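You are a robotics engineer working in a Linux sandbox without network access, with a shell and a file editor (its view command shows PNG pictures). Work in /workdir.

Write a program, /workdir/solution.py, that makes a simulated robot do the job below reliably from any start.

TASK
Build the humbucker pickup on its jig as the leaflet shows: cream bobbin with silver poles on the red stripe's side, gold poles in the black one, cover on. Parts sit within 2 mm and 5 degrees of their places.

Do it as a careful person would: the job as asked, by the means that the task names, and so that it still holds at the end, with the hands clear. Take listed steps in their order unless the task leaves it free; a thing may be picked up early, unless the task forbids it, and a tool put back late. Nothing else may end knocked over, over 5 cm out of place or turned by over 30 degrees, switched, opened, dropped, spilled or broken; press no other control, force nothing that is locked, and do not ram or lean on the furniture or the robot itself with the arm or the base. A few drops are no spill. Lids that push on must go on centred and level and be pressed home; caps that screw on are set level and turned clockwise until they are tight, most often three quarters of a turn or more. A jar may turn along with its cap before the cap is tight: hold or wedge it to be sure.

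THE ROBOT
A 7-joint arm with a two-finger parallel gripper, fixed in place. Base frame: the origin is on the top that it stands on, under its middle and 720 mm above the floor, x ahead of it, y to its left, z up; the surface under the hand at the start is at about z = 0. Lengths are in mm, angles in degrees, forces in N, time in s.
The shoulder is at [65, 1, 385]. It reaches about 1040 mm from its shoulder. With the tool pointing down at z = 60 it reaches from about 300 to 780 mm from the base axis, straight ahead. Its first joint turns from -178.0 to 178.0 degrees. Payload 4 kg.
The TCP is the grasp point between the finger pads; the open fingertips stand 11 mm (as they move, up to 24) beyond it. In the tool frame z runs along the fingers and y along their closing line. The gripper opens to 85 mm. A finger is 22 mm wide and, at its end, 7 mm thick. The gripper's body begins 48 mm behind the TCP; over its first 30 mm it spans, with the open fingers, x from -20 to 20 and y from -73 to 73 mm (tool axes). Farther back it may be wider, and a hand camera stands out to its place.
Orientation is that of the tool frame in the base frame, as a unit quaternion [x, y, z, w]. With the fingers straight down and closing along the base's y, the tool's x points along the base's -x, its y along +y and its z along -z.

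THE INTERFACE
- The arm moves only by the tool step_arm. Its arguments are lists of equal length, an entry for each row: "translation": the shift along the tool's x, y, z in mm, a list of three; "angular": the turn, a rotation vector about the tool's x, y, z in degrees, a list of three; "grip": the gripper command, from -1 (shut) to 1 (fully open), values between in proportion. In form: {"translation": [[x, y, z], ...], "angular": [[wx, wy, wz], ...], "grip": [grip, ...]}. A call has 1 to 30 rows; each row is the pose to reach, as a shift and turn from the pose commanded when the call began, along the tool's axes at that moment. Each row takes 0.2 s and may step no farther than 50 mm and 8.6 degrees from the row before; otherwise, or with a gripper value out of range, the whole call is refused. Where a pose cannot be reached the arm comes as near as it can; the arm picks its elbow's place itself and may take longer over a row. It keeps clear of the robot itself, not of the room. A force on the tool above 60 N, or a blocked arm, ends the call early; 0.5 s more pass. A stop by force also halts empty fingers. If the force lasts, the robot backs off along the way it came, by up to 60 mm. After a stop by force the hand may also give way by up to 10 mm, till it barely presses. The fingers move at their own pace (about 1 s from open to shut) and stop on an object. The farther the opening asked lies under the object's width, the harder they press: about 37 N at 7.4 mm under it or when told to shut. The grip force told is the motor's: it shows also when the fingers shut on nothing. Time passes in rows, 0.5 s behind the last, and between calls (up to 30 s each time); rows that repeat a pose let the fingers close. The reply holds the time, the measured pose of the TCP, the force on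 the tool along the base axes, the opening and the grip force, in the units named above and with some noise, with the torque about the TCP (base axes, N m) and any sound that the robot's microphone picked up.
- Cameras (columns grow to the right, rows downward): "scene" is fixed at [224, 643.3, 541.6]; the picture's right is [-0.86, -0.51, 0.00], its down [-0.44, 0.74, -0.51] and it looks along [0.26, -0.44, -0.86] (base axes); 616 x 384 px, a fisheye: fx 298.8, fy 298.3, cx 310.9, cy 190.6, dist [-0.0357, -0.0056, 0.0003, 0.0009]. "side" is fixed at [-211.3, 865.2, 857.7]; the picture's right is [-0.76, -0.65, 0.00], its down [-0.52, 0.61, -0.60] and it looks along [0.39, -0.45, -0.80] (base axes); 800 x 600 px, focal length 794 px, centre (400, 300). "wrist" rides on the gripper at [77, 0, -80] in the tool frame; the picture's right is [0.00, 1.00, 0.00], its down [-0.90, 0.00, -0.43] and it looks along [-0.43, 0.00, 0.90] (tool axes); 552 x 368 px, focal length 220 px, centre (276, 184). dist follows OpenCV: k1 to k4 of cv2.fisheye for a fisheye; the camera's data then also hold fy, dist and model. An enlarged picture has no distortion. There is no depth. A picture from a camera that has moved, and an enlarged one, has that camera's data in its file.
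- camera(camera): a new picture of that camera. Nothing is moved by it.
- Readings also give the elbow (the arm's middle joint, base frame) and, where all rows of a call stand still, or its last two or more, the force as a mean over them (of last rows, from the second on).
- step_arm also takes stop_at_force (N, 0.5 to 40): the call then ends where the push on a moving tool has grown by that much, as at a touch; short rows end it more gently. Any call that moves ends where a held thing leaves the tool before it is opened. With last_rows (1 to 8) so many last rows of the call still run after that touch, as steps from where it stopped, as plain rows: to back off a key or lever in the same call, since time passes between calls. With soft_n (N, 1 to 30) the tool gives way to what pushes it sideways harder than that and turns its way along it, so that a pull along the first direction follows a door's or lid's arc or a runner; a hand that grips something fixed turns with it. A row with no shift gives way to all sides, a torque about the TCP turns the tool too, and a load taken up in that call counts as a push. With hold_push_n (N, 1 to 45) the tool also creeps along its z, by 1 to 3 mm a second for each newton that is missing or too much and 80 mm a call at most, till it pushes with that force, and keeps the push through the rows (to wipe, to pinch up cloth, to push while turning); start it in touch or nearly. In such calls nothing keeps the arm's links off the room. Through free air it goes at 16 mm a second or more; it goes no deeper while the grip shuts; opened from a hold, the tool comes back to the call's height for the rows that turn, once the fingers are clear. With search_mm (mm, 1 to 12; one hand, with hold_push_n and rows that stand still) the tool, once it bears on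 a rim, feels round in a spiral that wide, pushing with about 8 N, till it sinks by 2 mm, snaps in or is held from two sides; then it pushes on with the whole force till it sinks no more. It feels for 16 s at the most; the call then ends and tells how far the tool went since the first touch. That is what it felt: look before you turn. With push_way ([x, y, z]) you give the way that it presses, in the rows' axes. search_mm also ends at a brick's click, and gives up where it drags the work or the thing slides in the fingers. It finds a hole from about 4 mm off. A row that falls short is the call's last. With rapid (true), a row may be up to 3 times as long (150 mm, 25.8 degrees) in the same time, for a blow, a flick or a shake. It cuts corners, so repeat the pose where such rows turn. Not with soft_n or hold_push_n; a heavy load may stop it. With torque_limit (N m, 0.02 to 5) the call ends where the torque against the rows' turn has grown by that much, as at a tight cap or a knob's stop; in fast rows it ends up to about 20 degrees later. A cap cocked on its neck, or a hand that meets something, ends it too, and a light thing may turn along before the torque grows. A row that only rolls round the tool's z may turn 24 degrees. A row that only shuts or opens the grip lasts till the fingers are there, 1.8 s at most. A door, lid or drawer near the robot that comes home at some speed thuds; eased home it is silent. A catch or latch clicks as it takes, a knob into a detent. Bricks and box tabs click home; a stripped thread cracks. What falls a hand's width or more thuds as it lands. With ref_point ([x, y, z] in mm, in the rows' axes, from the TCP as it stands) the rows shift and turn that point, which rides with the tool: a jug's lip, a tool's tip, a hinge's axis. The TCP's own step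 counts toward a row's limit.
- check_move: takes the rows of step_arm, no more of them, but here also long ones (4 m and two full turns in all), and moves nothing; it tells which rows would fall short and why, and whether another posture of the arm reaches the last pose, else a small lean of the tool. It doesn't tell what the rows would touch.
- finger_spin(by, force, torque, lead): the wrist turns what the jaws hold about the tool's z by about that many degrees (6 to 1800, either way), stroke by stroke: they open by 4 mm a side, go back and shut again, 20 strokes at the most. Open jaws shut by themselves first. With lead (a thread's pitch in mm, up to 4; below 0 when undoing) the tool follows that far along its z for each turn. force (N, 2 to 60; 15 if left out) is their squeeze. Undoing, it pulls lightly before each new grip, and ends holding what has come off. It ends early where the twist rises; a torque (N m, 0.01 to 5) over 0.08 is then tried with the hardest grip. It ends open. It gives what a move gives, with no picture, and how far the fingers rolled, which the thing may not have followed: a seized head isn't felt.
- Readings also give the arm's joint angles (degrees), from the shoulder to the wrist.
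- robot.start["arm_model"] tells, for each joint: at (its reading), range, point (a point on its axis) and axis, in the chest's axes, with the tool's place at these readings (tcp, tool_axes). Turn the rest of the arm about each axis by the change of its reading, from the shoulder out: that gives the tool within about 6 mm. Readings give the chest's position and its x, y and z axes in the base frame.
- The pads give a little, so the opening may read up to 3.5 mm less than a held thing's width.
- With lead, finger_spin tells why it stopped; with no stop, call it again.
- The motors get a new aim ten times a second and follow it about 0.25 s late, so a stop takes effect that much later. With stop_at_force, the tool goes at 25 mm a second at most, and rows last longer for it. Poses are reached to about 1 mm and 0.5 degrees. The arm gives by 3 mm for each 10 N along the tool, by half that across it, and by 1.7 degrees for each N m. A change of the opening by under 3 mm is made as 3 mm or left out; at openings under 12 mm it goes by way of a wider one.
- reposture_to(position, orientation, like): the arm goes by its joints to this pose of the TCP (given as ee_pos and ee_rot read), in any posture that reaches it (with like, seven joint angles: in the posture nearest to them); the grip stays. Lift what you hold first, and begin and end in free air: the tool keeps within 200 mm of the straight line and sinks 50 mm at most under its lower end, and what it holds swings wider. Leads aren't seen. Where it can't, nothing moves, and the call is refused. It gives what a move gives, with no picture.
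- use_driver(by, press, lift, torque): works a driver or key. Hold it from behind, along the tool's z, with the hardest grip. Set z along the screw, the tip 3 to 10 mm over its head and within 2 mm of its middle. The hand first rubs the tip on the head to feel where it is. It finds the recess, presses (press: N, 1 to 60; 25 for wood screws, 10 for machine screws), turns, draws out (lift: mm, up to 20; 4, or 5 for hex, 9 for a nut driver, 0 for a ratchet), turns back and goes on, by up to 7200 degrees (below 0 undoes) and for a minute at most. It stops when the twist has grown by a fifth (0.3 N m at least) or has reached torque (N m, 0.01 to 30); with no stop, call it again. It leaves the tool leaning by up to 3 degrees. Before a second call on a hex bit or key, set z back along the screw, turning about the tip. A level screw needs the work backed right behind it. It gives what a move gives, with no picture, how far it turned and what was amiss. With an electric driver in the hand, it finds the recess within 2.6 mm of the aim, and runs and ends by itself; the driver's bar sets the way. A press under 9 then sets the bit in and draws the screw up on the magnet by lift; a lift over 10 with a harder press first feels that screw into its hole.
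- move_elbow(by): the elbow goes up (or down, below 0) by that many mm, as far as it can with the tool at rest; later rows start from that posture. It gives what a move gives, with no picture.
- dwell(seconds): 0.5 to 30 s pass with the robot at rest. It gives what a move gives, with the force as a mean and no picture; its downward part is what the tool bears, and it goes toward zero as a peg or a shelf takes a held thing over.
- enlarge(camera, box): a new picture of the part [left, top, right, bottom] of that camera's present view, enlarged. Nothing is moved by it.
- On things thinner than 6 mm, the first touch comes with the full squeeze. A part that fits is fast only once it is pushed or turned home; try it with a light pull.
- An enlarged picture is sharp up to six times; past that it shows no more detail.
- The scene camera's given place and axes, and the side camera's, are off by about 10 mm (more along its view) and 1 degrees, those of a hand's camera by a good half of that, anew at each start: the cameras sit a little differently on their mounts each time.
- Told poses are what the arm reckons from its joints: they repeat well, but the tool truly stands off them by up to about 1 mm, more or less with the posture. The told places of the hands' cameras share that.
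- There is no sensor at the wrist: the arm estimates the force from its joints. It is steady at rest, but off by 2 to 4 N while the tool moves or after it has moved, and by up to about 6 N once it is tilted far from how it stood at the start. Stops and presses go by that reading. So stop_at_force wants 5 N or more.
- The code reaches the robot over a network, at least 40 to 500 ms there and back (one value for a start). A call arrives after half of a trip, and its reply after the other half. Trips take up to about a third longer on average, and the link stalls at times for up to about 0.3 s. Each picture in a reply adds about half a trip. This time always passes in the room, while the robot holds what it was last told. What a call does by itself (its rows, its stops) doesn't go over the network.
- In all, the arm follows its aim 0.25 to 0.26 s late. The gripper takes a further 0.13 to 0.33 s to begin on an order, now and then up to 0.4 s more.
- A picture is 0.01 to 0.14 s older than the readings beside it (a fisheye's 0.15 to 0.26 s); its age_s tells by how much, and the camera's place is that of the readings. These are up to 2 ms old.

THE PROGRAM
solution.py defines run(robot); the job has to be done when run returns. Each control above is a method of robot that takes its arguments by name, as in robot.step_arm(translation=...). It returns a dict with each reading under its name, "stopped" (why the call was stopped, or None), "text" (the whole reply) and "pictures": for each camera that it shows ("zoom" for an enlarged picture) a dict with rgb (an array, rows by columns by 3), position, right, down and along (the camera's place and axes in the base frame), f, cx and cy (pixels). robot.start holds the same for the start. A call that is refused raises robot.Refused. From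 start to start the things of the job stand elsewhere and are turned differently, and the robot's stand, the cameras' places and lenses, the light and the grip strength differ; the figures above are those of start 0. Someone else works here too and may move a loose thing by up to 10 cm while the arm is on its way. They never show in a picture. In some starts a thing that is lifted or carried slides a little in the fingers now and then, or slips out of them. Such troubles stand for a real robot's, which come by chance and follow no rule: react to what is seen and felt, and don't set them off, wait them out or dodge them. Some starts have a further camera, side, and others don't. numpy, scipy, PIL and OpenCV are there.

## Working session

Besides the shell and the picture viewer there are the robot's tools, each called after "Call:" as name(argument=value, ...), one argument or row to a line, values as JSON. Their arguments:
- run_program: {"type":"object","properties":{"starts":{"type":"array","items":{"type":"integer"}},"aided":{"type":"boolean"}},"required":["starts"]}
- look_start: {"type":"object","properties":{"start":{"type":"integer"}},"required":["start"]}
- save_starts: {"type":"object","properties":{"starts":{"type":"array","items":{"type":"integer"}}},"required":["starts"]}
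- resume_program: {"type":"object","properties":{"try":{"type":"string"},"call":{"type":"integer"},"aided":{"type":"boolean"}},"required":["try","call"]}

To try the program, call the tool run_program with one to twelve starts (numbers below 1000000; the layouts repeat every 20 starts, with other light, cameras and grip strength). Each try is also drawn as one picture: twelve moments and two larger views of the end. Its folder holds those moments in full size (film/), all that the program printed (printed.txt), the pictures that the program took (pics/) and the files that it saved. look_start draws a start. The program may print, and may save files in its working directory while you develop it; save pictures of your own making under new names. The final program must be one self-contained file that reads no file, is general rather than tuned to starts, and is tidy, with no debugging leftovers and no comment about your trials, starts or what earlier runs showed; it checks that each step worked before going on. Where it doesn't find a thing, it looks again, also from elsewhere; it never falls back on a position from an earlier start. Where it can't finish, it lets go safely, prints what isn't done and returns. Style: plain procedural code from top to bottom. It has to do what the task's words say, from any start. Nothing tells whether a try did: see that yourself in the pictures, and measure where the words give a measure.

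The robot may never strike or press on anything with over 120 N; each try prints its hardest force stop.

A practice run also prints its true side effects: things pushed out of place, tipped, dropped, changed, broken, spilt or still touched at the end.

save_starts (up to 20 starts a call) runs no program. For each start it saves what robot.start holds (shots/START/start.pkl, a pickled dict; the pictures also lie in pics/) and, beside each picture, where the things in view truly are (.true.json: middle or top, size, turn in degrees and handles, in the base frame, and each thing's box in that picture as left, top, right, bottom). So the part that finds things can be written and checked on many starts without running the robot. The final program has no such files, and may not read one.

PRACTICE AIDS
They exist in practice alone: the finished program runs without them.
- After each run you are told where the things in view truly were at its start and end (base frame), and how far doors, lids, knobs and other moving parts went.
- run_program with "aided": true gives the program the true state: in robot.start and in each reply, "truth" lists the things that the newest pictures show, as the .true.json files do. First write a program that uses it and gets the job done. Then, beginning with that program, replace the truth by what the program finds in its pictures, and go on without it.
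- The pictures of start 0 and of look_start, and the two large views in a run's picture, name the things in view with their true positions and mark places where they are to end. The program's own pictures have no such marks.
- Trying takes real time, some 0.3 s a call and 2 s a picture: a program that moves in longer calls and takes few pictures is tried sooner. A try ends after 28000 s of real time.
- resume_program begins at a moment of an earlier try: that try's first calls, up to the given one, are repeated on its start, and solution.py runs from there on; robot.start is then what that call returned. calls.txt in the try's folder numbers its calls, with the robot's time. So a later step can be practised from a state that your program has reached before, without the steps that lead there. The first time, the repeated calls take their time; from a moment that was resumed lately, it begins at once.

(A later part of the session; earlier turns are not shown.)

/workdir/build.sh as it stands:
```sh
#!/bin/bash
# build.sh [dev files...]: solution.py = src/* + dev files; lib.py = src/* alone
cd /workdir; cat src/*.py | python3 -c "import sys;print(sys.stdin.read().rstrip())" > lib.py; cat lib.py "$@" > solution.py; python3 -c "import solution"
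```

Call:
run_program(
  starts=[509,623],
)

```text
start 509: the program ran to its end; ended at 596 s after 394 calls; force stops 0; side effects: none; picture: runs/027_start509/film.png
truly, at the start (base frame, mm): brass baseplate middle [180.0, 255.0, 25.0], turned -90.0 degrees; wound cream bobbin middle [249.0, 215.0, 16.0], turned 95.0 degrees; wound black bobbin middle [349.0, 197.0, 13.0], turned 103.0 degrees; silver pole piece middle [120.0, 638.0, 10.0], turned 119.0 degrees; silver pole piece middle [209.0, 613.0, 23.0], turned -90.0 degrees; silver pole piece middle [114.0, 265.0, 10.0], turned -151.0 degrees; silver pole piece middle [91.0, 349.0, 10.0], turned -127.0 degrees; gold pole piece middle [236.0, 611.0, 19.0], turned 140.0 degrees; gold pole piece middle [277.0, 559.0, 19.0], turned 74.0 degrees; gold pole piece middle [121.0, 341.0, 10.0], turned 45.0 degrees; gold pole piece middle [119.0, 304.0, 10.0], turned 173.0 degrees; black pickup cover middle [319.0, 644.0, 17.0], turned 33.0 degrees; pickup jig middle [230.0, 420.0, 24.0], turned -90.0 degrees; pickup parts board middle [240.0, 420.0, 9.0], turned -90.0 degrees
truly, at the end (base frame, mm): brass baseplate middle [230.0, 421.0, 36.0], turned -90.0 degrees; wound cream bobbin middle [219.0, 421.0, 39.0], turned 90.0 degrees; wound black bobbin middle [241.0, 421.0, 39.0], turned 90.0 degrees; silver pole piece middle [219.0, 411.0, 42.0], turned 117.0 degrees; silver pole piece middle [219.0, 450.0, 42.0], turned 0.0 degrees; silver pole piece middle [219.0, 431.0, 42.0], turned -161.0 degrees; silver pole piece middle [218.0, 393.0, 42.0], turned -131.0 degrees; gold pole piece middle [241.0, 393.0, 42.0], turned 135.0 degrees; gold pole piece middle [241.0, 411.0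, 42.0], turned 75.0 degrees; gold pole piece middle [241.0, 430.0, 42.0], turned 46.0 degrees; gold pole piece middle [240.0, 450.0, 42.0], turned 165.0 degrees; black pickup cover middle [230.0, 421.0, 41.0], turned 90.0 degrees; pickup jig middle [230.0, 420.0, 24.0], turned -90.0 degrees; pickup parts board middle [240.0, 420.0, 9.0], turned -90.0 degrees; pickup leaflet middle [488.0, 368.0, 133.0], turned -91.0 degrees; blue flannel middle [380.0, -1.0, 17.0], its own corners [[350.0, 72.0, 1.0], [306.0, -28.0, 2.0], [403.0, -97.0, 7.0], [454.0, 79.0, 3.0]], 30% lying open
The pickup is built.

start 623: the program ran to its end; ended at 741 s after 471 calls; force stops 0; side effects: none; picture: runs/027_start623/film.png
truly, at the start (base frame, mm): brass baseplate middle [80.0, 255.0, 25.0], turned -90.0 degrees; wound cream bobbin middle [165.0, 226.0, 16.0], turned 31.0 degrees; wound black bobbin middle [225.0, 487.0, 16.0], turned 93.0 degrees; silver pole piece middle [67.0, 649.0, 23.0], turned -90.0 degrees; silver pole piece middle [138.0, 645.0, 19.0], turned 169.0 degrees; silver pole piece middle [117.0, 515.0, 19.0], turned 119.0 degrees; silver pole piece middle [60.0, 408.0, 19.0], turned -40.0 degrees; gold pole piece middle [156.0, 529.0, 19.0], turned 75.0 degrees; gold pole piece middle [67.0, 613.0, 23.0], turned -90.0 degrees; gold pole piece middle [58.0, 499.0, 19.0], turned -61.0 degrees; gold pole piece middle [-16.0, 328.0, 10.0], turned -81.0 degrees; black pickup cover middle [195.0, 595.0, 17.0], turned -90.0 degrees; pickup leaflet middle [376.0, 362.0, 133.0], turned -93.0 degrees; pickup jig middle [130.0, 420.0, 24.0], turned -90.0 degrees; pickup parts board middle [140.0, 420.0, 9.0], turned -90.0 degrees
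truly, at the end (base frame, mm): brass baseplate middle [130.0, 420.0, 36.0], turned -90.0 degrees; wound cream bobbin middle [120.0, 420.0, 39.0], turned 90.0 degrees; wound black bobbin middle [141.0, 420.0, 39.0], turned 90.0 degrees; silver pole piece middle [120.0, 430.0, 42.0], turned -89.0 degrees; silver pole piece middle [120.0, 392.0, 42.0], turned 15.0 degrees; silver pole piece middle [120.0, 449.0, 42.0], turned 135.0 degrees; silver pole piece middle [120.0, 411.0, 42.0], turned -48.0 degrees; gold pole piece middle [142.0, 449.0, 42.0], turned 165.0 degrees; gold pole piece middle [142.0, 411.0, 42.0], turned -106.0 degrees; gold pole piece middle [141.0, 392.0, 42.0], turned -76.0 degrees; gold pole piece middle [141.0, 430.0, 42.0], turned -104.0 degrees; black pickup cover middle [131.0, 420.0, 41.0], turned -90.0 degrees; pickup jig middle [130.0, 420.0, 24.0], turned -90.0 degrees; pickup parts board middle [140.0, 420.0, 9.0], turned -90.0 degrees; pickup leaflet middle [376.0, 362.0, 133.0], turned -93.0 degrees
Trying again: a move was stopped: stopped in row 12: the held thing left the tool; the commanded pose is now the measured one.
The pickup is built.
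```

```bash
cd /workdir && for s in 509 623; do awk '/> try_step/{exit} {print}' runs/027_start$s/log.txt | grep -c "snap #"; awk '/> try_step/{exit} {print}' runs/027_start$s/log.txt | grep "loose" | awk '{printf "%s %s %s; ", $2,$3,($4 ~ /^q/ ? $4 : "")}'; echo; done; ./build.sh && diff solution.py good_027.py && python3 -m py_compile solution.py && echo clean
```

```text
19
baseplate q0.85 ; black bobbin q0.93; cover q0.92 ; cream bobbin q0.95; gold pole q0.77; gold pole q0.75; gold pole q0.71; gold pole q0.65; silver pole q0.74; silver pole q0.63; silver pole q0.58; silver pole q0.50; 
19
baseplate q0.62 ; black bobbin q0.89; cover q0.92 ; cream bobbin q0.96; gold pole q0.79; gold pole q0.73; gold pole q0.66; gold pole q0.63; silver pole q0.73; silver pole q0.60; silver pole q0.58; silver pole q0.53; 
clean
```

Call:
run_program(
  starts=[700,701,702,703,705,707,708,709,711,714,715,717],
)

```text
start 700: the program ran to its end; ended at 618 s after 397 calls; force stops 0; side effects: none; picture: runs/028_start700/film.png
truly, at the start (base frame, mm): brass baseplate middle [130.0, 305.0, 25.0], turned -90.0 degrees; wound cream bobbin middle [195.0, 305.0, 16.0], turned -90.0 degrees; wound black bobbin middle [270.0, 266.0, 16.0], turned 102.0 degrees; silver pole piece middle [117.0, 699.0, 23.0], turned -90.0 degrees; silver pole piece middle [193.0, 579.0, 19.0], turned 45.0 degrees; silver pole piece middle [100.0, 534.0, 19.0], turned 59.0 degrees; silver pole piece middle [85.0, 611.0, 10.0], turned 101.0 degrees; gold pole piece middle [194.0, 609.0, 19.0], turned 103.0 degrees; gold pole piece middle [220.0, 618.0, 19.0], turned 8.0 degrees; gold pole piece middle [73.0, 370.0, 10.0], turned -168.0 degrees; gold pole piece middle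 [78.0, 322.0, 10.0], turned 28.0 degrees; black pickup cover middle [241.0, 692.0, 17.0], turned -132.0 degrees; pickup jig middle [180.0, 470.0, 24.0], turned -90.0 degrees; pickup leaflet middle [450.0, 399.0, 133.0], turned -80.0 degrees; pickup parts board middle [190.0, 470.0, 9.0], turned -90.0 degrees; blue flannel middle [330.0, 49.0, 17.0], its own corners [[300.0, 122.0, 1.0], [256.0, 22.0, 2.0], [353.0, -47.0, 7.0], [404.0, 129.0, 3.0]], 30% lying open
truly, at the end (base frame, mm): brass baseplate middle [181.0, 470.0, 36.0], turned -90.0 degrees; wound cream bobbin middle [170.0, 471.0, 39.0], turned -90.0 degrees; wound black bobbin middle [191.0, 471.0, 39.0], turned 90.0 degrees; silver pole piece middle [170.0, 462.0, 42.0], turned -105.0 degrees; silver pole piece middle [170.0, 480.0, 42.0], turned 44.0 degrees; silver pole piece middle [170.0, 499.0, 42.0], turned 148.0 degrees; silver pole piece middle [170.0, 442.0, 42.0], turned -93.0 degrees; gold pole piece middle [191.0, 442.0, 42.0], turned 23.0 degrees; gold pole piece middle [192.0, 461.0, 42.0], turned 17.0 degrees; gold pole piece middle [191.0, 499.0, 42.0], turned -73.0 degrees; gold pole piece middle [192.0, 480.0, 42.0], turned 14.0 degrees; black pickup cover middle [180.0, 470.0, 41.0], turned -90.0 degrees; pickup jig middle [180.0, 470.0, 24.0], turned -90.0 degrees; pickup parts board middle [190.0, 470.0, 9.0], turned -90.0 degrees; pickup leaflet middle [450.0, 399.0, 133.0], turned -80.0 degrees
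Trying again: the black bobbin is not where it was seen.
Trying again: a move was stopped: stopped in row 20: the held thing left the tool; the commanded pose is now the measured one.
The pickup is built.

start 701: the program ran to its end; ended at 692 s after 370 calls; force stops 0; side effects: none; picture: runs/028_start701/film.png
truly, at the start (base frame, mm): brass baseplate middle [541.0, 371.0, 25.0], turned 45.0 degrees; wound cream bobbin middle [562.0, 467.0, 16.0], turned 133.0 degrees; wound black bobbin middle [443.0, 433.0, 16.0], turned 166.0 degrees; silver pole piece middle [337.0, 8.0, 10.0], turned -150.0 degrees; silver pole piece middle [314.0, 78.0, 10.0], turned 106.0 degrees; silver pole piece middle [434.0, 233.0, 19.0], turned -113.0 degrees; silver pole piece middle [541.0, 255.0, 10.0], turned -24.0 degrees; gold pole piece middle [160.0, 189.0, 19.0], turned 27.0 degrees; gold pole piece middle [300.0, 230.0, 19.0], turned -81.0 degrees; gold pole piece middle [322.0, 134.0, 23.0], turned 45.0 degrees; gold pole piece middle [421.0, 198.0, 19.0], turned 179.0 degrees; black pickup cover middle [233.0, 279.0, 17.0], turned 65.0 degrees
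truly, at the end (base frame, mm): brass baseplate middle [389.0, 290.0, 36.0], turned 45.0 degrees; wound cream bobbin middle [397.0, 283.0, 39.0], turned 45.0 degrees; wound black bobbin middle [382.0, 298.0, 39.0], turned -135.0 degrees; silver pole piece middle [390.0, 276.0, 42.0], turned -103.0 degrees; silver pole piece middle [417.0, 303.0, 42.0], turned -161.0 degrees; silver pole piece middle [377.0, 263.0, 42.0], turned -174.0 degrees; silver pole piece middle [404.0, 290.0, 42.0], turned 3.0 degrees; gold pole piece middle [375.0, 291.0, 42.0], turned 7.0 degrees; gold pole piece middle [361.0, 278.0, 42.0], turned 180.0 degrees; gold pole piece middle [389.0, 305.0, 42.0], turned 60.0 degrees; gold pole piece middle [402.0, 318.0, 42.0], turned -169.0 degrees; black pickup cover middle [389.0, 290.0, 41.0], turned 45.0 degrees; pickup jig middle [389.0, 290.0, 24.0], turned 45.0 degrees; pickup parts board middle [382.0, 297.0, 9.0], turned 45.0 degrees; pickup leaflet middle [171.0, 457.0, 133.0], turned 50.0 degrees
Trying again: the cover is not seated.
The pickup is built.

start 702: the program ran to its end; ended at 571 s after 355 calls; force stops 0; side effects: none; picture: runs/028_start702/film.png
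truly, at the start (base frame, mm): brass baseplate middle [18.0, -272.0, 25.0], turned 135.0 degrees; wound cream bobbin middle [-28.0, -318.0, 16.0], turned 135.0 degrees; wound black bobbin middle [-126.0, -337.0, 16.0], turned 176.0 degrees; silver pole piece middle [353.0, -496.0, 10.0], turned -163.0 degrees; silver pole piece middle [162.0, -545.0, 19.0], turned 158.0 degrees; silver pole piece middle [250.0, -428.0, 10.0], turned 48.0 degrees; silver pole piece middle [136.0, -314.0, 10.0], turned 114.0 degrees; gold pole piece middle [187.0, -535.0, 19.0], turned -150.0 degrees; gold pole piece middle [308.0, -494.0, 10.0], turned -146.0 degrees; gold pole piece middle [255.0, -491.0, 23.0], turned 135.0 degrees; gold pole piece middle [209.0, -441.0, 19.0], turned -95.0 degrees; black pickup cover middle [218.0, -619.0, 17.0], turned -31.0 degrees; pickup leaflet middle [-54.0, -637.0, 133.0], turned 137.0 degrees; pickup jig middle [99.0, -424.0, 24.0], turned 135.0 degrees; pickup parts board middle [92.0, -431.0, 9.0], turned 135.0 degrees; blue flannel middle [-305.0, -233.0, 17.0], its own corners [[-232.0, -264.0, 1.0], [-272.0, -161.0, 2.0], [-389.0, -181.0, 7.0], [-300.0, -342.0, 3.0]], 30% lying open
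truly, at the end (base frame, mm): brass baseplate middle [99.0, -424.0, 36.0], turned 135.0 degrees; wound cream bobbin middle [107.0, -416.0, 39.0], turned 135.0 degrees; wound black bobbin middle [92.0, -432.0, 39.0], turned -45.0 degrees; silver pole piece middle [87.0, -396.0, 42.0], turned 172.0 degrees; silver pole piece middle [114.0, -423.0, 42.0], turned 143.0 degrees; silver pole piece middle [127.0, -436.0, 42.0], turned 144.0 degrees; silver pole piece middle [101.0, -409.0, 42.0], turned 124.0 degrees; gold pole piece middle [85.0, -425.0, 42.0], turned -150.0 degrees; gold pole piece middle [98.0, -439.0, 42.0], turned -62.0 degrees; gold pole piece middle [112.0, -452.0, 42.0], turned -134.0 degrees; gold pole piece middle [71.0, -412.0, 42.0], turned -85.0 degrees; black pickup cover middle [98.0, -424.0, 41.0], turned -45.0 degrees; pickup jig middle [99.0, -424.0, 24.0], turned 135.0 degrees; pickup parts board middle [92.0, -431.0, 9.0], turned 135.0 degrees; pickup leaflet middle [-54.0, -637.0, 133.0], turned 137.0 degrees; blue flannel middle [-305.0, -233.0, 17.0], its own corners [[-232.0, -264.0, 1.0], [-272.0, -161.0, 2.0], [-389.0, -181.0, 7.0], [-300.0, -342.0, 3.0]], 30% lying open
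The pickup is built.

start 703: the program ran to its end; ended at 562 s after 385 calls; force stops 0; side effects: none; picture: runs/028_start703/film.png
truly, at the start (base frame, mm): brass baseplate middle [80.0, 255.0, 25.0], turned -90.0 degrees; wound cream bobbin middle [165.0, 226.0, 16.0], turned 31.0 degrees; wound black bobbin middle [225.0, 487.0, 16.0], turned 93.0 degrees; silver pole piece middle [67.0, 649.0, 23.0], turned -90.0 degrees; silver pole piece middle [138.0, 645.0, 19.0], turned 169.0 degrees; silver pole piece middle [117.0, 515.0, 19.0], turned 119.0 degrees; silver pole piece middle [60.0, 408.0, 19.0], turned -40.0 degrees; gold pole piece middle [156.0, 529.0, 19.0], turned 75.0 degrees; gold pole piece middle [67.0, 613.0, 23.0], turned -90.0 degrees; gold pole piece middle [58.0, 499.0, 19.0], turned -61.0 degrees; gold pole piece middle [-16.0, 328.0, 10.0], turned -81.0 degrees; black pickup cover middle [195.0, 595.0, 17.0], turned -90.0 degrees; pickup leaflet middle [376.0, 362.0, 133.0], turned -93.0 degrees; pickup jig middle [130.0, 420.0, 24.0], turned -90.0 degrees; pickup parts board middle [140.0, 420.0, 9.0], turned -90.0 degrees; blue flannel middle [280.0, -1.0, 17.0], its own corners [[250.0, 72.0, 1.0], [206.0, -28.0, 2.0], [303.0, -97.0, 7.0], [354.0, 79.0, 3.0]], 30% lying open
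truly, at the end (base frame, mm): brass baseplate middle [130.0, 420.0, 36.0], turned -90.0 degrees; wound cream bobbin middle [119.0, 419.0, 39.0], turned 90.0 degrees; wound black bobbin middle [141.0, 419.0, 39.0], turned 90.0 degrees; silver pole piece middle [119.0, 410.0, 42.0], turned -92.0 degrees; silver pole piece middle [120.0, 429.0, 42.0], turned 163.0 degrees; silver pole piece middle [119.0, 391.0, 42.0], turned 116.0 degrees; silver pole piece middle [119.0, 448.0, 42.0], turned 43.0 degrees; gold pole piece middle [141.0, 429.0, 42.0], turned 77.0 degrees; gold pole piece middle [141.0, 410.0, 42.0], turned -105.0 degrees; gold pole piece middle [141.0, 391.0, 42.0], turned -73.0 degrees; gold pole piece middle [141.0, 448.0, 42.0], turned -16.0 degrees; black pickup cover middle [130.0, 420.0, 41.0], turned -90.0 degrees; pickup jig middle [130.0, 420.0, 24.0], turned -90.0 degrees; pickup parts board middle [140.0, 420.0, 9.0], turned -90.0 degrees; pickup leaflet middle [376.0, 362.0, 133.0], turned -93.0 degrees
The pickup is built.

start 705: the program ran to its end; ended at 718 s after 459 calls; force stops 0; side effects: none; picture: runs/028_start705/film.png
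truly, at the start (base frame, mm): brass baseplate middle [130.0, 305.0, 25.0], turned -90.0 degrees; wound cream bobbin middle [206.0, 245.0, 16.0], turned -98.0 degrees; wound black bobbin middle [303.0, 353.0, 11.0], turned -86.0 degrees; silver pole piece middle [22.0, 703.0, 10.0], turned -174.0 degrees; silver pole piece middle [241.0, 722.0, 19.0], turned -139.0 degrees; silver pole piece middle [186.0, 603.0, 19.0], turned -26.0 degrees; silver pole piece middle [114.0, 427.0, 19.0], turned -41.0 degrees; gold pole piece middle [199.0, 687.0, 19.0], turned 35.0 degrees; gold pole piece middle [64.0, 667.0, 5.0], turned 87.0 degrees; gold pole piece middle [65.0, 595.0, 5.0], turned 91.0 degrees; gold pole piece middle [94.0, 491.0, 19.0], turned 43.0 degrees; black pickup cover middle [271.0, 610.0, 17.0], turned -84.0 degrees; pickup leaflet middle [450.0, 491.0, 133.0], turned -92.0 degrees; pickup jig middle [180.0, 470.0, 24.0], turned -90.0 degrees; blue flannel middle [330.0, 49.0, 17.0], its own corners [[300.0, 122.0, 1.0], [256.0, 22.0, 2.0], [353.0, -47.0, 7.0], [404.0, 129.0, 3.0]], 30% lying open; pickup parts board middle [190.0, 470.0, 9.0], turned -90.0 degrees
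truly, at the end (base frame, mm): brass baseplate middle [180.0, 470.0, 36.0], turned -90.0 degrees; wound cream bobbin middle [169.0, 471.0, 39.0], turned -90.0 degrees; wound black bobbin middle [190.0, 471.0, 39.0], turned -90.0 degrees; silver pole piece middle [169.0, 442.0, 42.0], turned 162.0 degrees; silver pole piece middle [168.0, 499.0, 42.0], turned -133.0 degrees; silver pole piece middle [168.0, 461.0, 42.0], turned -23.0 degrees; silver pole piece middle [168.0, 480.0, 42.0], turned -47.0 degrees; gold pole piece middle [190.0, 499.0, 42.0], turned 42.0 degrees; gold pole piece middle [190.0, 442.0, 42.0], turned 105.0 degrees; gold pole piece middle [190.0, 461.0, 42.0], turned -108.0 degrees; gold pole piece middle [190.0, 480.0, 42.0], turned 25.0 degrees; black pickup cover middle [180.0, 470.0, 41.0], turned -90.0 degrees; pickup jig middle [180.0, 470.0, 24.0], turned -90.0 degrees; pickup parts board middle [190.0, 470.0, 9.0], turned -90.0 degrees; pickup leaflet middle [450.0, 491.0, 133.0], turned -92.0 degrees
The pickup is built.

start 707: the program ran to its end; ended at 602 s after 416 calls; force stops 0; side effects: none; picture: runs/028_start707/film.png
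truly, at the start (base frame, mm): brass baseplate middle [180.0, 305.0, 25.0], turned -90.0 degrees; wound cream bobbin middle [303.0, 212.0, 16.0], turned 165.0 degrees; wound black bobbin middle [336.0, 517.0, 16.0], turned 84.0 degrees; silver pole piece middle [118.0, 692.0, 5.0], turned 89.0 degrees; silver pole piece middle [238.0, 685.0, 19.0], turned -122.0 degrees; silver pole piece middle [107.0, 396.0, 10.0], turned -4.0 degrees; silver pole piece middle [158.0, 565.0, 19.0], turned -117.0 degrees; gold pole piece middle [251.0, 604.0, 19.0], turned -165.0 degrees; gold pole piece middle [246.0, 577.0, 19.0], turned -67.0 degrees; gold pole piece middle [129.0, 597.0, 10.0], turned -118.0 degrees; gold pole piece middle [92.0, 331.0, 10.0], turned 33.0 degrees; black pickup cover middle [295.0, 645.0, 17.0], turned -90.0 degrees; pickup jig middle [230.0, 470.0, 24.0], turned -90.0 degrees; pickup leaflet middle [507.0, 487.0, 133.0], turned -86.0 degrees; pickup parts board middle [240.0, 470.0, 9.0], turned -90.0 degrees
truly, at the end (base frame, mm): brass baseplate middle [230.0, 470.0, 36.0], turned -90.0 degrees; wound cream bobbin middle [219.0, 470.0, 39.0], turned -90.0 degrees; wound black bobbin middle [241.0, 470.0, 39.0], turned 90.0 degrees; silver pole piece middle [219.0, 442.0, 42.0], turned -135.0 degrees; silver pole piece middle [219.0, 499.0, 42.0], turned -36.0 degrees; silver pole piece middle [218.0, 480.0, 42.0], turned -11.0 degrees; silver pole piece middle [218.0, 461.0, 42.0], turned -108.0 degrees; gold pole piece middle [241.0, 442.0, 42.0], turned -165.0 degrees; gold pole piece middle [241.0, 461.0, 42.0], turned -79.0 degrees; gold pole piece middle [241.0, 499.0, 42.0], turned -26.0 degrees; gold pole piece middle [241.0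, 480.0, 42.0], turned 14.0 degrees; black pickup cover middle [229.0, 470.0, 41.0], turned -90.0 degrees; pickup jig middle [230.0, 470.0, 24.0], turned -90.0 degrees; pickup parts board middle [240.0, 470.0, 9.0], turned -90.0 degrees; pickup leaflet middle [507.0, 487.0, 133.0], turned -86.0 degrees
The pickup is built.

start 708: the program ran to its end; ended at 568 s after 370 calls; force stops 0; side effects: none; picture: runs/028_start708/film.png
truly, at the start (base frame, mm): brass baseplate middle [308.0, 53.0, 25.0], turned -135.0 degrees; wound cream bobbin middle [354.0, 7.0, 16.0], turned -135.0 degrees; wound black bobbin middle [424.0, -67.0, 14.0], turned -104.0 degrees; silver pole piece middle [540.0, 383.0, 10.0], turned 155.0 degrees; silver pole piece middle [681.0, 265.0, 19.0], turned 81.0 degrees; silver pole piece middle [477.0, 302.0, 10.0], turned 29.0 degrees; silver pole piece middle [276.0, 112.0, 10.0], turned 116.0 degrees; gold pole piece middle [537.0, 189.0, 19.0], turned -58.0 degrees; gold pole piece middle [600.0, 262.0, 19.0], turned -21.0 degrees; gold pole piece middle [412.0, 202.0, 19.0], turned -52.0 degrees; gold pole piece middle [448.0, 268.0, 10.0], turned -160.0 degrees; black pickup cover middle [643.0, 192.0, 17.0], turned 138.0 degrees; pickup leaflet middle [655.0, -55.0, 133.0], turned -134.0 degrees; pickup jig middle [460.0, 134.0, 24.0], turned -135.0 degrees; pickup parts board middle [467.0, 127.0, 9.0], turned -135.0 degrees; blue flannel middle [268.0, -269.0, 17.0], its own corners [[299.0, -197.0, 1.0], [197.0, -237.0, 2.0], [216.0, -354.0, 7.0], [377.0, -265.0, 3.0]], 30% lying open
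truly, at the end (base frame, mm): brass baseplate middle [460.0, 135.0, 36.0], turned -135.0 degrees; wound cream bobbin middle [452.0, 142.0, 39.0], turned -135.0 degrees; wound black bobbin middle [468.0, 126.0, 39.0], turned -135.0 degrees; silver pole piece middle [446.0, 135.0, 42.0], turned 147.0 degrees; silver pole piece middle [460.0, 149.0, 42.0], turned 90.0 degrees; silver pole piece middle [432.0, 122.0, 42.0], turned 14.0 degrees; silver pole piece middle [473.0, 162.0, 42.0], turned 152.0 degrees; gold pole piece middle [448.0, 107.0, 42.0], turned -61.0 degrees; gold pole piece middle [475.0, 133.0, 42.0], turned -36.0 degrees; gold pole piece middle [462.0, 120.0, 42.0], turned -59.0 degrees; gold pole piece middle [488.0, 147.0, 42.0], turned -64.0 degrees; black pickup cover middle [460.0, 134.0, 41.0], turned -135.0 degrees; pickup jig middle [460.0, 134.0, 24.0], turned -135.0 degrees; pickup parts board middle [467.0, 127.0, 9.0], turned -135.0 degrees; pickup leaflet middle [655.0, -55.0, 133.0], turned -134.0 degrees; blue flannel middle [268.0, -269.0, 17.0], its own corners [[299.0, -197.0, 1.0], [197.0, -237.0, 2.0], [216.0, -354.0, 7.0], [377.0, -265.0, 3.0]], 30% lying open
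The pickup is built.

start 709: the program ran to its end; ended at 677 s after 398 calls; force stops 0; side effects: none; picture: runs/028_start709/film.png
truly, at the start (base frame, mm): brass baseplate middle [180.0, 255.0, 25.0], turned -90.0 degrees; wound cream bobbin middle [249.0, 215.0, 16.0], turned 95.0 degrees; wound black bobbin middle [349.0, 197.0, 13.0], turned 103.0 degrees; silver pole piece middle [120.0, 638.0, 10.0], turned 119.0 degrees; silver pole piece middle [209.0, 613.0, 23.0], turned -90.0 degrees; silver pole piece middle [114.0, 265.0, 10.0], turned -151.0 degrees; silver pole piece middle [91.0, 349.0, 10.0], turned -127.0 degrees; gold pole piece middle [236.0, 611.0, 19.0], turned 140.0 degrees; gold pole piece middle [277.0, 559.0, 19.0], turned 74.0 degrees; gold pole piece middle [121.0, 341.0, 10.0], turned 45.0 degrees; gold pole piece middle [119.0, 304.0, 10.0], turned 173.0 degrees; black pickup cover middle [319.0, 644.0, 17.0], turned 33.0 degrees; pickup leaflet middle [488.0, 368.0, 133.0], turned -91.0 degrees; blue flannel middle [380.0, -1.0, 17.0], its own corners [[350.0, 72.0, 1.0], [306.0, -28.0, 2.0], [403.0, -97.0, 7.0], [454.0, 79.0, 3.0]], 30% lying open; pickup jig middle [230.0, 420.0, 24.0], turned -90.0 degrees; pickup parts board middle [240.0, 420.0, 9.0], turned -90.0 degrees
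truly, at the end (base frame, mm): brass baseplate middle [230.0, 420.0, 36.0], turned -90.0 degrees; wound cream bobbin middle [219.0, 421.0, 39.0], turned 90.0 degrees; wound black bobbin middle [241.0, 421.0, 39.0], turned 90.0 degrees; silver pole piece middle [219.0, 411.0, 42.0], turned 117.0 degrees; silver pole piece middle [219.0, 449.0, 42.0], turned 0.0 degrees; silver pole piece middle [219.0, 430.0, 42.0], turned -156.0 degrees; silver pole piece middle [219.0, 392.0, 42.0], turned -51.0 degrees; gold pole piece middle [241.0, 392.0, 42.0], turned 137.0 degrees; gold pole piece middle [241.0, 411.0, 42.0], turned 78.0 degrees; gold pole piece middle [241.0, 450.0, 42.0], turned 135.0 degrees; gold pole piece middle [242.0, 430.0, 42.0], turned 162.0 degrees; black pickup cover middle [230.0, 420.0, 41.0], turned 90.0 degrees; pickup jig middle [230.0, 420.0, 24.0], turned -90.0 degrees; pickup parts board middle [240.0, 420.0, 9.0], turned -90.0 degrees; pickup leaflet middle [488.0, 368.0, 133.0], turned -91.0 degrees; blue flannel middle [380.0, -1.0, 17.0], its own corners [[350.0, 72.0, 1.0], [306.0, -28.0, 2.0], [403.0, -97.0, 7.0], [454.0, 79.0, 3.0]], 30% lying open
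The pickup is built.

start 711: the program ran to its end; ended at 600 s after 353 calls; force stops 0; side effects: none; picture: runs/028_start711/film.png
truly, at the start (base frame, mm): brass baseplate middle [180.0, 255.0, 25.0], turned -90.0 degrees; wound cream bobbin middle [258.0, 279.0, 16.0], turned -80.0 degrees; wound black bobbin middle [305.0, 255.0, 16.0], turned -90.0 degrees; silver pole piece middle [110.0, 659.0, 10.0], turned -44.0 degrees; silver pole piece middle [241.0, 611.0, 19.0], turned -169.0 degrees; silver pole piece middle [155.0, 393.0, 19.0], turned -58.0 degrees; silver pole piece middle [159.0, 483.0, 19.0], turned 91.0 degrees; gold pole piece middle [130.0, 624.0, 10.0], turned 51.0 degrees; gold pole piece middle [320.0, 690.0, 10.0], turned -157.0 degrees; gold pole piece middle [106.0, 276.0, 10.0], turned -122.0 degrees; gold pole piece middle [209.0, 541.0, 23.0], turned -90.0 degrees; black pickup cover middle [290.0, 564.0, 17.0], turned 82.0 degrees; pickup jig middle [230.0, 420.0, 24.0], turned -90.0 degrees; pickup parts board middle [240.0, 420.0, 9.0], turned -90.0 degrees
truly, at the end (base frame, mm): brass baseplate middle [230.0, 420.0, 36.0], turned -90.0 degrees; wound cream bobbin middle [219.0, 419.0, 39.0], turned -90.0 degrees; wound black bobbin middle [241.0, 419.0, 39.0], turned -90.0 degrees; silver pole piece middle [219.0, 391.0, 42.0], turned -56.0 degrees; silver pole piece middle [219.0, 448.0, 42.0], turned -72.0 degrees; silver pole piece middle [219.0, 410.0, 42.0], turned -55.0 degrees; silver pole piece middle [219.0, 429.0, 42.0], turned 73.0 degrees; gold pole piece middle [241.0, 410.0, 42.0], turned -14.0 degrees; gold pole piece middle [241.0, 429.0, 42.0], turned -132.0 degrees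; gold pole piece middle [241.0, 448.0, 42.0], turned -65.0 degrees; gold pole piece middle [242.0, 391.0, 42.0], turned -105.0 degrees; black pickup cover middle [230.0, 420.0, 41.0], turned 90.0 degrees; pickup jig middle [230.0, 420.0, 24.0], turned -90.0 degrees; pickup parts board middle [240.0, 420.0, 9.0], turned -90.0 degrees; pickup leaflet middle [488.0, 339.0, 133.0], turned -94.0 degrees
The pickup is built.

start 714: the program ran to its end; ended at 808 s after 522 calls; force stops 0; side effects: none; picture: runs/028_start714/film.png
truly, at the start (base frame, mm): brass baseplate middle [124.0, -237.0, 25.0], turned 135.0 degrees; wound cream bobbin middle [-8.0, -275.0, 16.0], turned -154.0 degrees; wound black bobbin middle [97.0, -400.0, 16.0], turned -44.0 degrees; silver pole piece middle [445.0, -488.0, 10.0], turned 10.0 degrees; silver pole piece middle [320.0, -544.0, 19.0], turned -78.0 degrees; silver pole piece middle [314.0, -420.0, 19.0], turned 99.0 degrees; silver pole piece middle [346.0, -385.0, 10.0], turned -130.0 degrees; gold pole piece middle [397.0, -445.0, 10.0], turned -78.0 degrees; gold pole piece middle [327.0, -603.0, 19.0], turned 69.0 degrees; gold pole piece middle [199.0, -241.0, 10.0], turned -10.0 degrees; gold pole piece middle [173.0, -198.0, 10.0], turned -115.0 degrees; black pickup cover middle [250.0, -537.0, 17.0], turned 39.0 degrees; pickup leaflet middle [-57.0, -490.0, 133.0], turned 134.0 degrees; pickup jig middle [205.0, -389.0, 24.0], turned 135.0 degrees; pickup parts board middle [198.0, -396.0, 9.0], turned 135.0 degrees; blue flannel middle [-199.0, -197.0, 17.0], its own corners [[-126.0, -228.0, 1.0], [-166.0, -126.0, 2.0], [-283.0, -145.0, 7.0], [-194.0, -306.0, 3.0]], 30% lying open
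truly, at the end (base frame, mm): brass baseplate middle [205.0, -389.0, 36.0], turned 135.0 degrees; wound cream bobbin middle [213.0, -381.0, 39.0], turned -45.0 degrees; wound black bobbin middle [197.0, -397.0, 39.0], turned -45.0 degrees; silver pole piece middle [220.0, -388.0, 42.0], turned -58.0 degrees; silver pole piece middle [233.0, -402.0, 42.0], turned 6.0 degrees; silver pole piece middle [193.0, -362.0, 42.0], turned 93.0 degrees; silver pole piece middle [207.0, -375.0, 42.0], turned -152.0 degrees; gold pole piece middle [177.0, -377.0, 42.0], turned 7.0 degrees; gold pole piece middle [191.0, -391.0, 42.0], turned 60.0 degrees; gold pole piece middle [217.0, -418.0, 42.0], turned 103.0 degrees; gold pole piece middle [204.0, -404.0, 42.0], turned -90.0 degrees; black pickup cover middle [205.0, -389.0, 41.0], turned 135.0 degrees; pickup jig middle [205.0, -389.0, 24.0], turned 135.0 degrees; pickup parts board middle [198.0, -396.0, 9.0], turned 135.0 degrees; pickup leaflet middle [-57.0, -490.0, 133.0], turned 134.0 degrees
Trying again: a move was stopped: stopped in row 7: the held thing left the tool; the commanded pose is now the measured one.
Trying again: the baseplate is not in the fingers.
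Trying again: the baseplate is not in the fingers.
Trying again: the baseplate is not in the fingers.
Trying again: the baseplate is not in the fingers.
Trying again: the baseplate is not in the fingers.
Trying again: the baseplate is not in the fingers.
Trying again: the baseplate is not in the fingers.
The pickup is built.

start 715: the program ran to its end; ended at 1281 s after 902 calls; force stops 0; side effects: none; picture: runs/028_start715/film.png
truly, at the start (base frame, mm): brass baseplate middle [18.0, -272.0, 25.0], turned 135.0 degrees; wound cream bobbin middle [-127.0, -288.0, 16.0], turned 19.0 degrees; wound black bobbin middle [-76.0, -332.0, 16.0], turned -152.0 degrees; silver pole piece middle [340.0, -490.0, 10.0], turned -90.0 degrees; silver pole piece middle [312.0, -498.0, 9.0], turned -113.0 degrees; silver pole piece middle [122.0, -327.0, 19.0], turned 55.0 degrees; silver pole piece middle [20.0, -338.0, 19.0], turned -103.0 degrees; gold pole piece middle [276.0, -571.0, 23.0], turned 135.0 degrees; gold pole piece middle [244.0, -668.0, 5.0], turned 45.0 degrees; gold pole piece middle [150.0, -247.0, 10.0], turned -10.0 degrees; gold pole piece middle [131.0, -295.0, 10.0], turned 156.0 degrees; black pickup cover middle [76.0, -540.0, 17.0], turned -66.0 degrees; pickup jig middle [99.0, -424.0, 24.0], turned 135.0 degrees; pickup parts board middle [92.0, -431.0, 9.0], turned 135.0 degrees
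truly, at the end (base frame, mm): brass baseplate middle [98.0, -423.0, 36.0], turned 135.0 degrees; wound cream bobbin middle [106.0, -416.0, 39.0], turned 135.0 degrees; wound black bobbin middle [91.0, -431.0, 39.0], turned -45.0 degrees; silver pole piece middle [113.0, -422.0, 42.0], turned -109.0 degrees; silver pole piece middle [86.0, -395.0, 42.0], turned -150.0 degrees; silver pole piece middle [126.0, -436.0, 42.0], turned 151.0 degrees; silver pole piece middle [100.0, -409.0, 42.0], turned -90.0 degrees; gold pole piece middle [111.0, -451.0, 42.0], turned -135.0 degrees; gold pole piece middle [71.0, -411.0, 42.0], turned 0.0 degrees; gold pole piece middle [98.0, -438.0, 42.0], turned -30.0 degrees; gold pole piece middle [84.0, -424.0, 42.0], turned 152.0 degrees; black pickup cover middle [100.0, -423.0, 41.0], turned -45.0 degrees; pickup jig middle [99.0, -423.0, 24.0], turned 135.0 degrees; pickup parts board middle [92.0, -432.0, 9.0], turned 135.0 degrees; pickup leaflet middle [-100.0, -602.0, 133.0], turned 139.0 degrees
Trying again: the cover does not go in.
The pickup is built.

start 717: the program ran to its end; ended at 510 s after 358 calls; force stops 0; side effects: none; picture: runs/028_start717/film.png
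truly, at the start (base frame, mm): brass baseplate middle [645.0, -120.0, 25.0], turned 0.0 degrees; wound cream bobbin middle [627.0, -54.0, 16.0], turned -176.0 degrees; wound black bobbin middle [530.0, 36.0, 16.0], turned 82.0 degrees; silver pole piece middle [241.0, -232.0, 10.0], turned 113.0 degrees; silver pole piece middle [295.0, -30.0, 19.0], turned 28.0 degrees; silver pole piece middle [541.0, -141.0, 19.0], turned 174.0 degrees; silver pole piece middle [368.0, -179.0, 10.0], turned 155.0 degrees; gold pole piece middle [307.0, -57.0, 19.0], turned 134.0 degrees; gold pole piece middle [287.0, -133.0, 23.0], turned 0.0 degrees; gold pole piece middle [323.0, -133.0, 23.0], turned 0.0 degrees; gold pole piece middle [468.0, -173.0, 10.0], turned 79.0 degrees; black pickup cover middle [402.0, 33.0, 17.0], turned 2.0 degrees
truly, at the end (base frame, mm): brass baseplate middle [480.0, -70.0, 36.0], turned 0.0 degrees; wound cream bobbin middle [480.0, -81.0, 39.0], turned 180.0 degrees; wound black bobbin middle [480.0, -59.0, 39.0], turned 0.0 degrees; silver pole piece middle [489.0, -82.0, 42.0], turned 169.0 degrees; silver pole piece middle [508.0, -82.0, 42.0], turned 19.0 degrees; silver pole piece middle [470.0, -81.0, 42.0], turned 162.0 degrees; silver pole piece middle [451.0, -81.0, 42.0], turned -110.0 degrees; gold pole piece middle [470.0, -59.0, 42.0], turned 106.0 degrees; gold pole piece middle [508.0, -60.0, 42.0], turned 15.0 degrees; gold pole piece middle [451.0, -59.0, 42.0], turned 105.0 degrees; gold pole piece middle [490.0, -59.0, 42.0], turned 102.0 degrees; black pickup cover middle [481.0, -70.0, 41.0], turned 0.0 degrees; pickup jig middle [480.0, -70.0, 24.0], turned 0.0 degrees; pickup parts board middle [480.0, -60.0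, 9.0], turned 0.0 degrees; pickup leaflet middle [472.0, 203.0, 133.0], turned -3.0 degrees
The pickup is built.
```

```bash
cd /workdir && cmp solution.py good_027.py && wc -l solution.py && ls runs/028* | head -40 && python3 t20.py 028
```

```text
1805 solution.py
runs/028_start700:
calls.txt
film
film.png
pics
printed.txt
solution.py

runs/028_start701:
calls.txt
film
film.png
pics
printed.txt
solution.py

runs/028_start702:
calls.txt
film
film.png
pics
printed.txt
solution.py

runs/028_start703:
calls.txt
film
film.png
pics
printed.txt
solution.py

runs/028_start705:
calls.txt
film
film.png
pics
printed.txt
solution.py

028_start700 q0.95 0.80 cover [-0.1  0.4] 0.4 yaw 0.3 poles mean [-0.4  0.9] [-0.7  0.5] worst 1.3
028_start701 q0.95 0.72 cover [-0.2  0.1] 0.2 yaw -0.2 poles mean [0.5 0.1] [ 0.4 -0.1] worst 0.7
028_start702 q0.91 0.75 cover [1.3 0.4] 1.4 yaw 0.5 poles mean [ 0.8 -0.4] [ 0.5 -0.1] worst 1.0
028_start703 q0.95 0.73 cover [-0.5  0.2] 0.6 yaw -0.0 poles mean [-0.0  0.2] [-0.2  0.4] worst 0.6
028_start705 q0.93 0.72 cover [0.6 0.3] 0.7 yaw -0.1 poles mean [-0.1  0.2] [0.4 0.3] worst 0.7
028_start707 q0.95 0.73 cover [ 0.4 -0.6] 0.7 yaw 0.7 poles mean [ 0.0 -0.7] [-0.4 -0.3] worst 0.9
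028_start708 q0.94 0.73 cover [-0.0  0.4] 0.4 yaw 0.2 poles mean [-0.7  0.6] [-0.6  0.3] worst 1.1
028_start709 q0.93 0.72 cover [-0.6  0.2] 0.6 yaw 0.2 poles mean [-0.9  0.0] [-0.9  0.2] worst 1.3
028_start711 q0.96 0.82 cover [0.3 0.2] 0.4 yaw 0.4 poles mean [ 0.5 -0.0] [0.7 0.3] worst 1.2
028_start714 q0.88 0.79 cover [1.1 0.3] 1.1 yaw -0.0 poles mean [0.4 0.4] [0.3 0.7] worst 0.9
028_start715 q0.91 0.72 cover [ 0.1 -0.4] 0.5 yaw 0.1 poles mean [0.4 0.1] [0.6 0.1] worst 0.8
028_start717 q0.95 0.74 cover [ 0.2 -0.4] 0.5 yaw -0.1 poles mean [-0.4 -0.4] [-0.4 -0.3] worst 1.1
```

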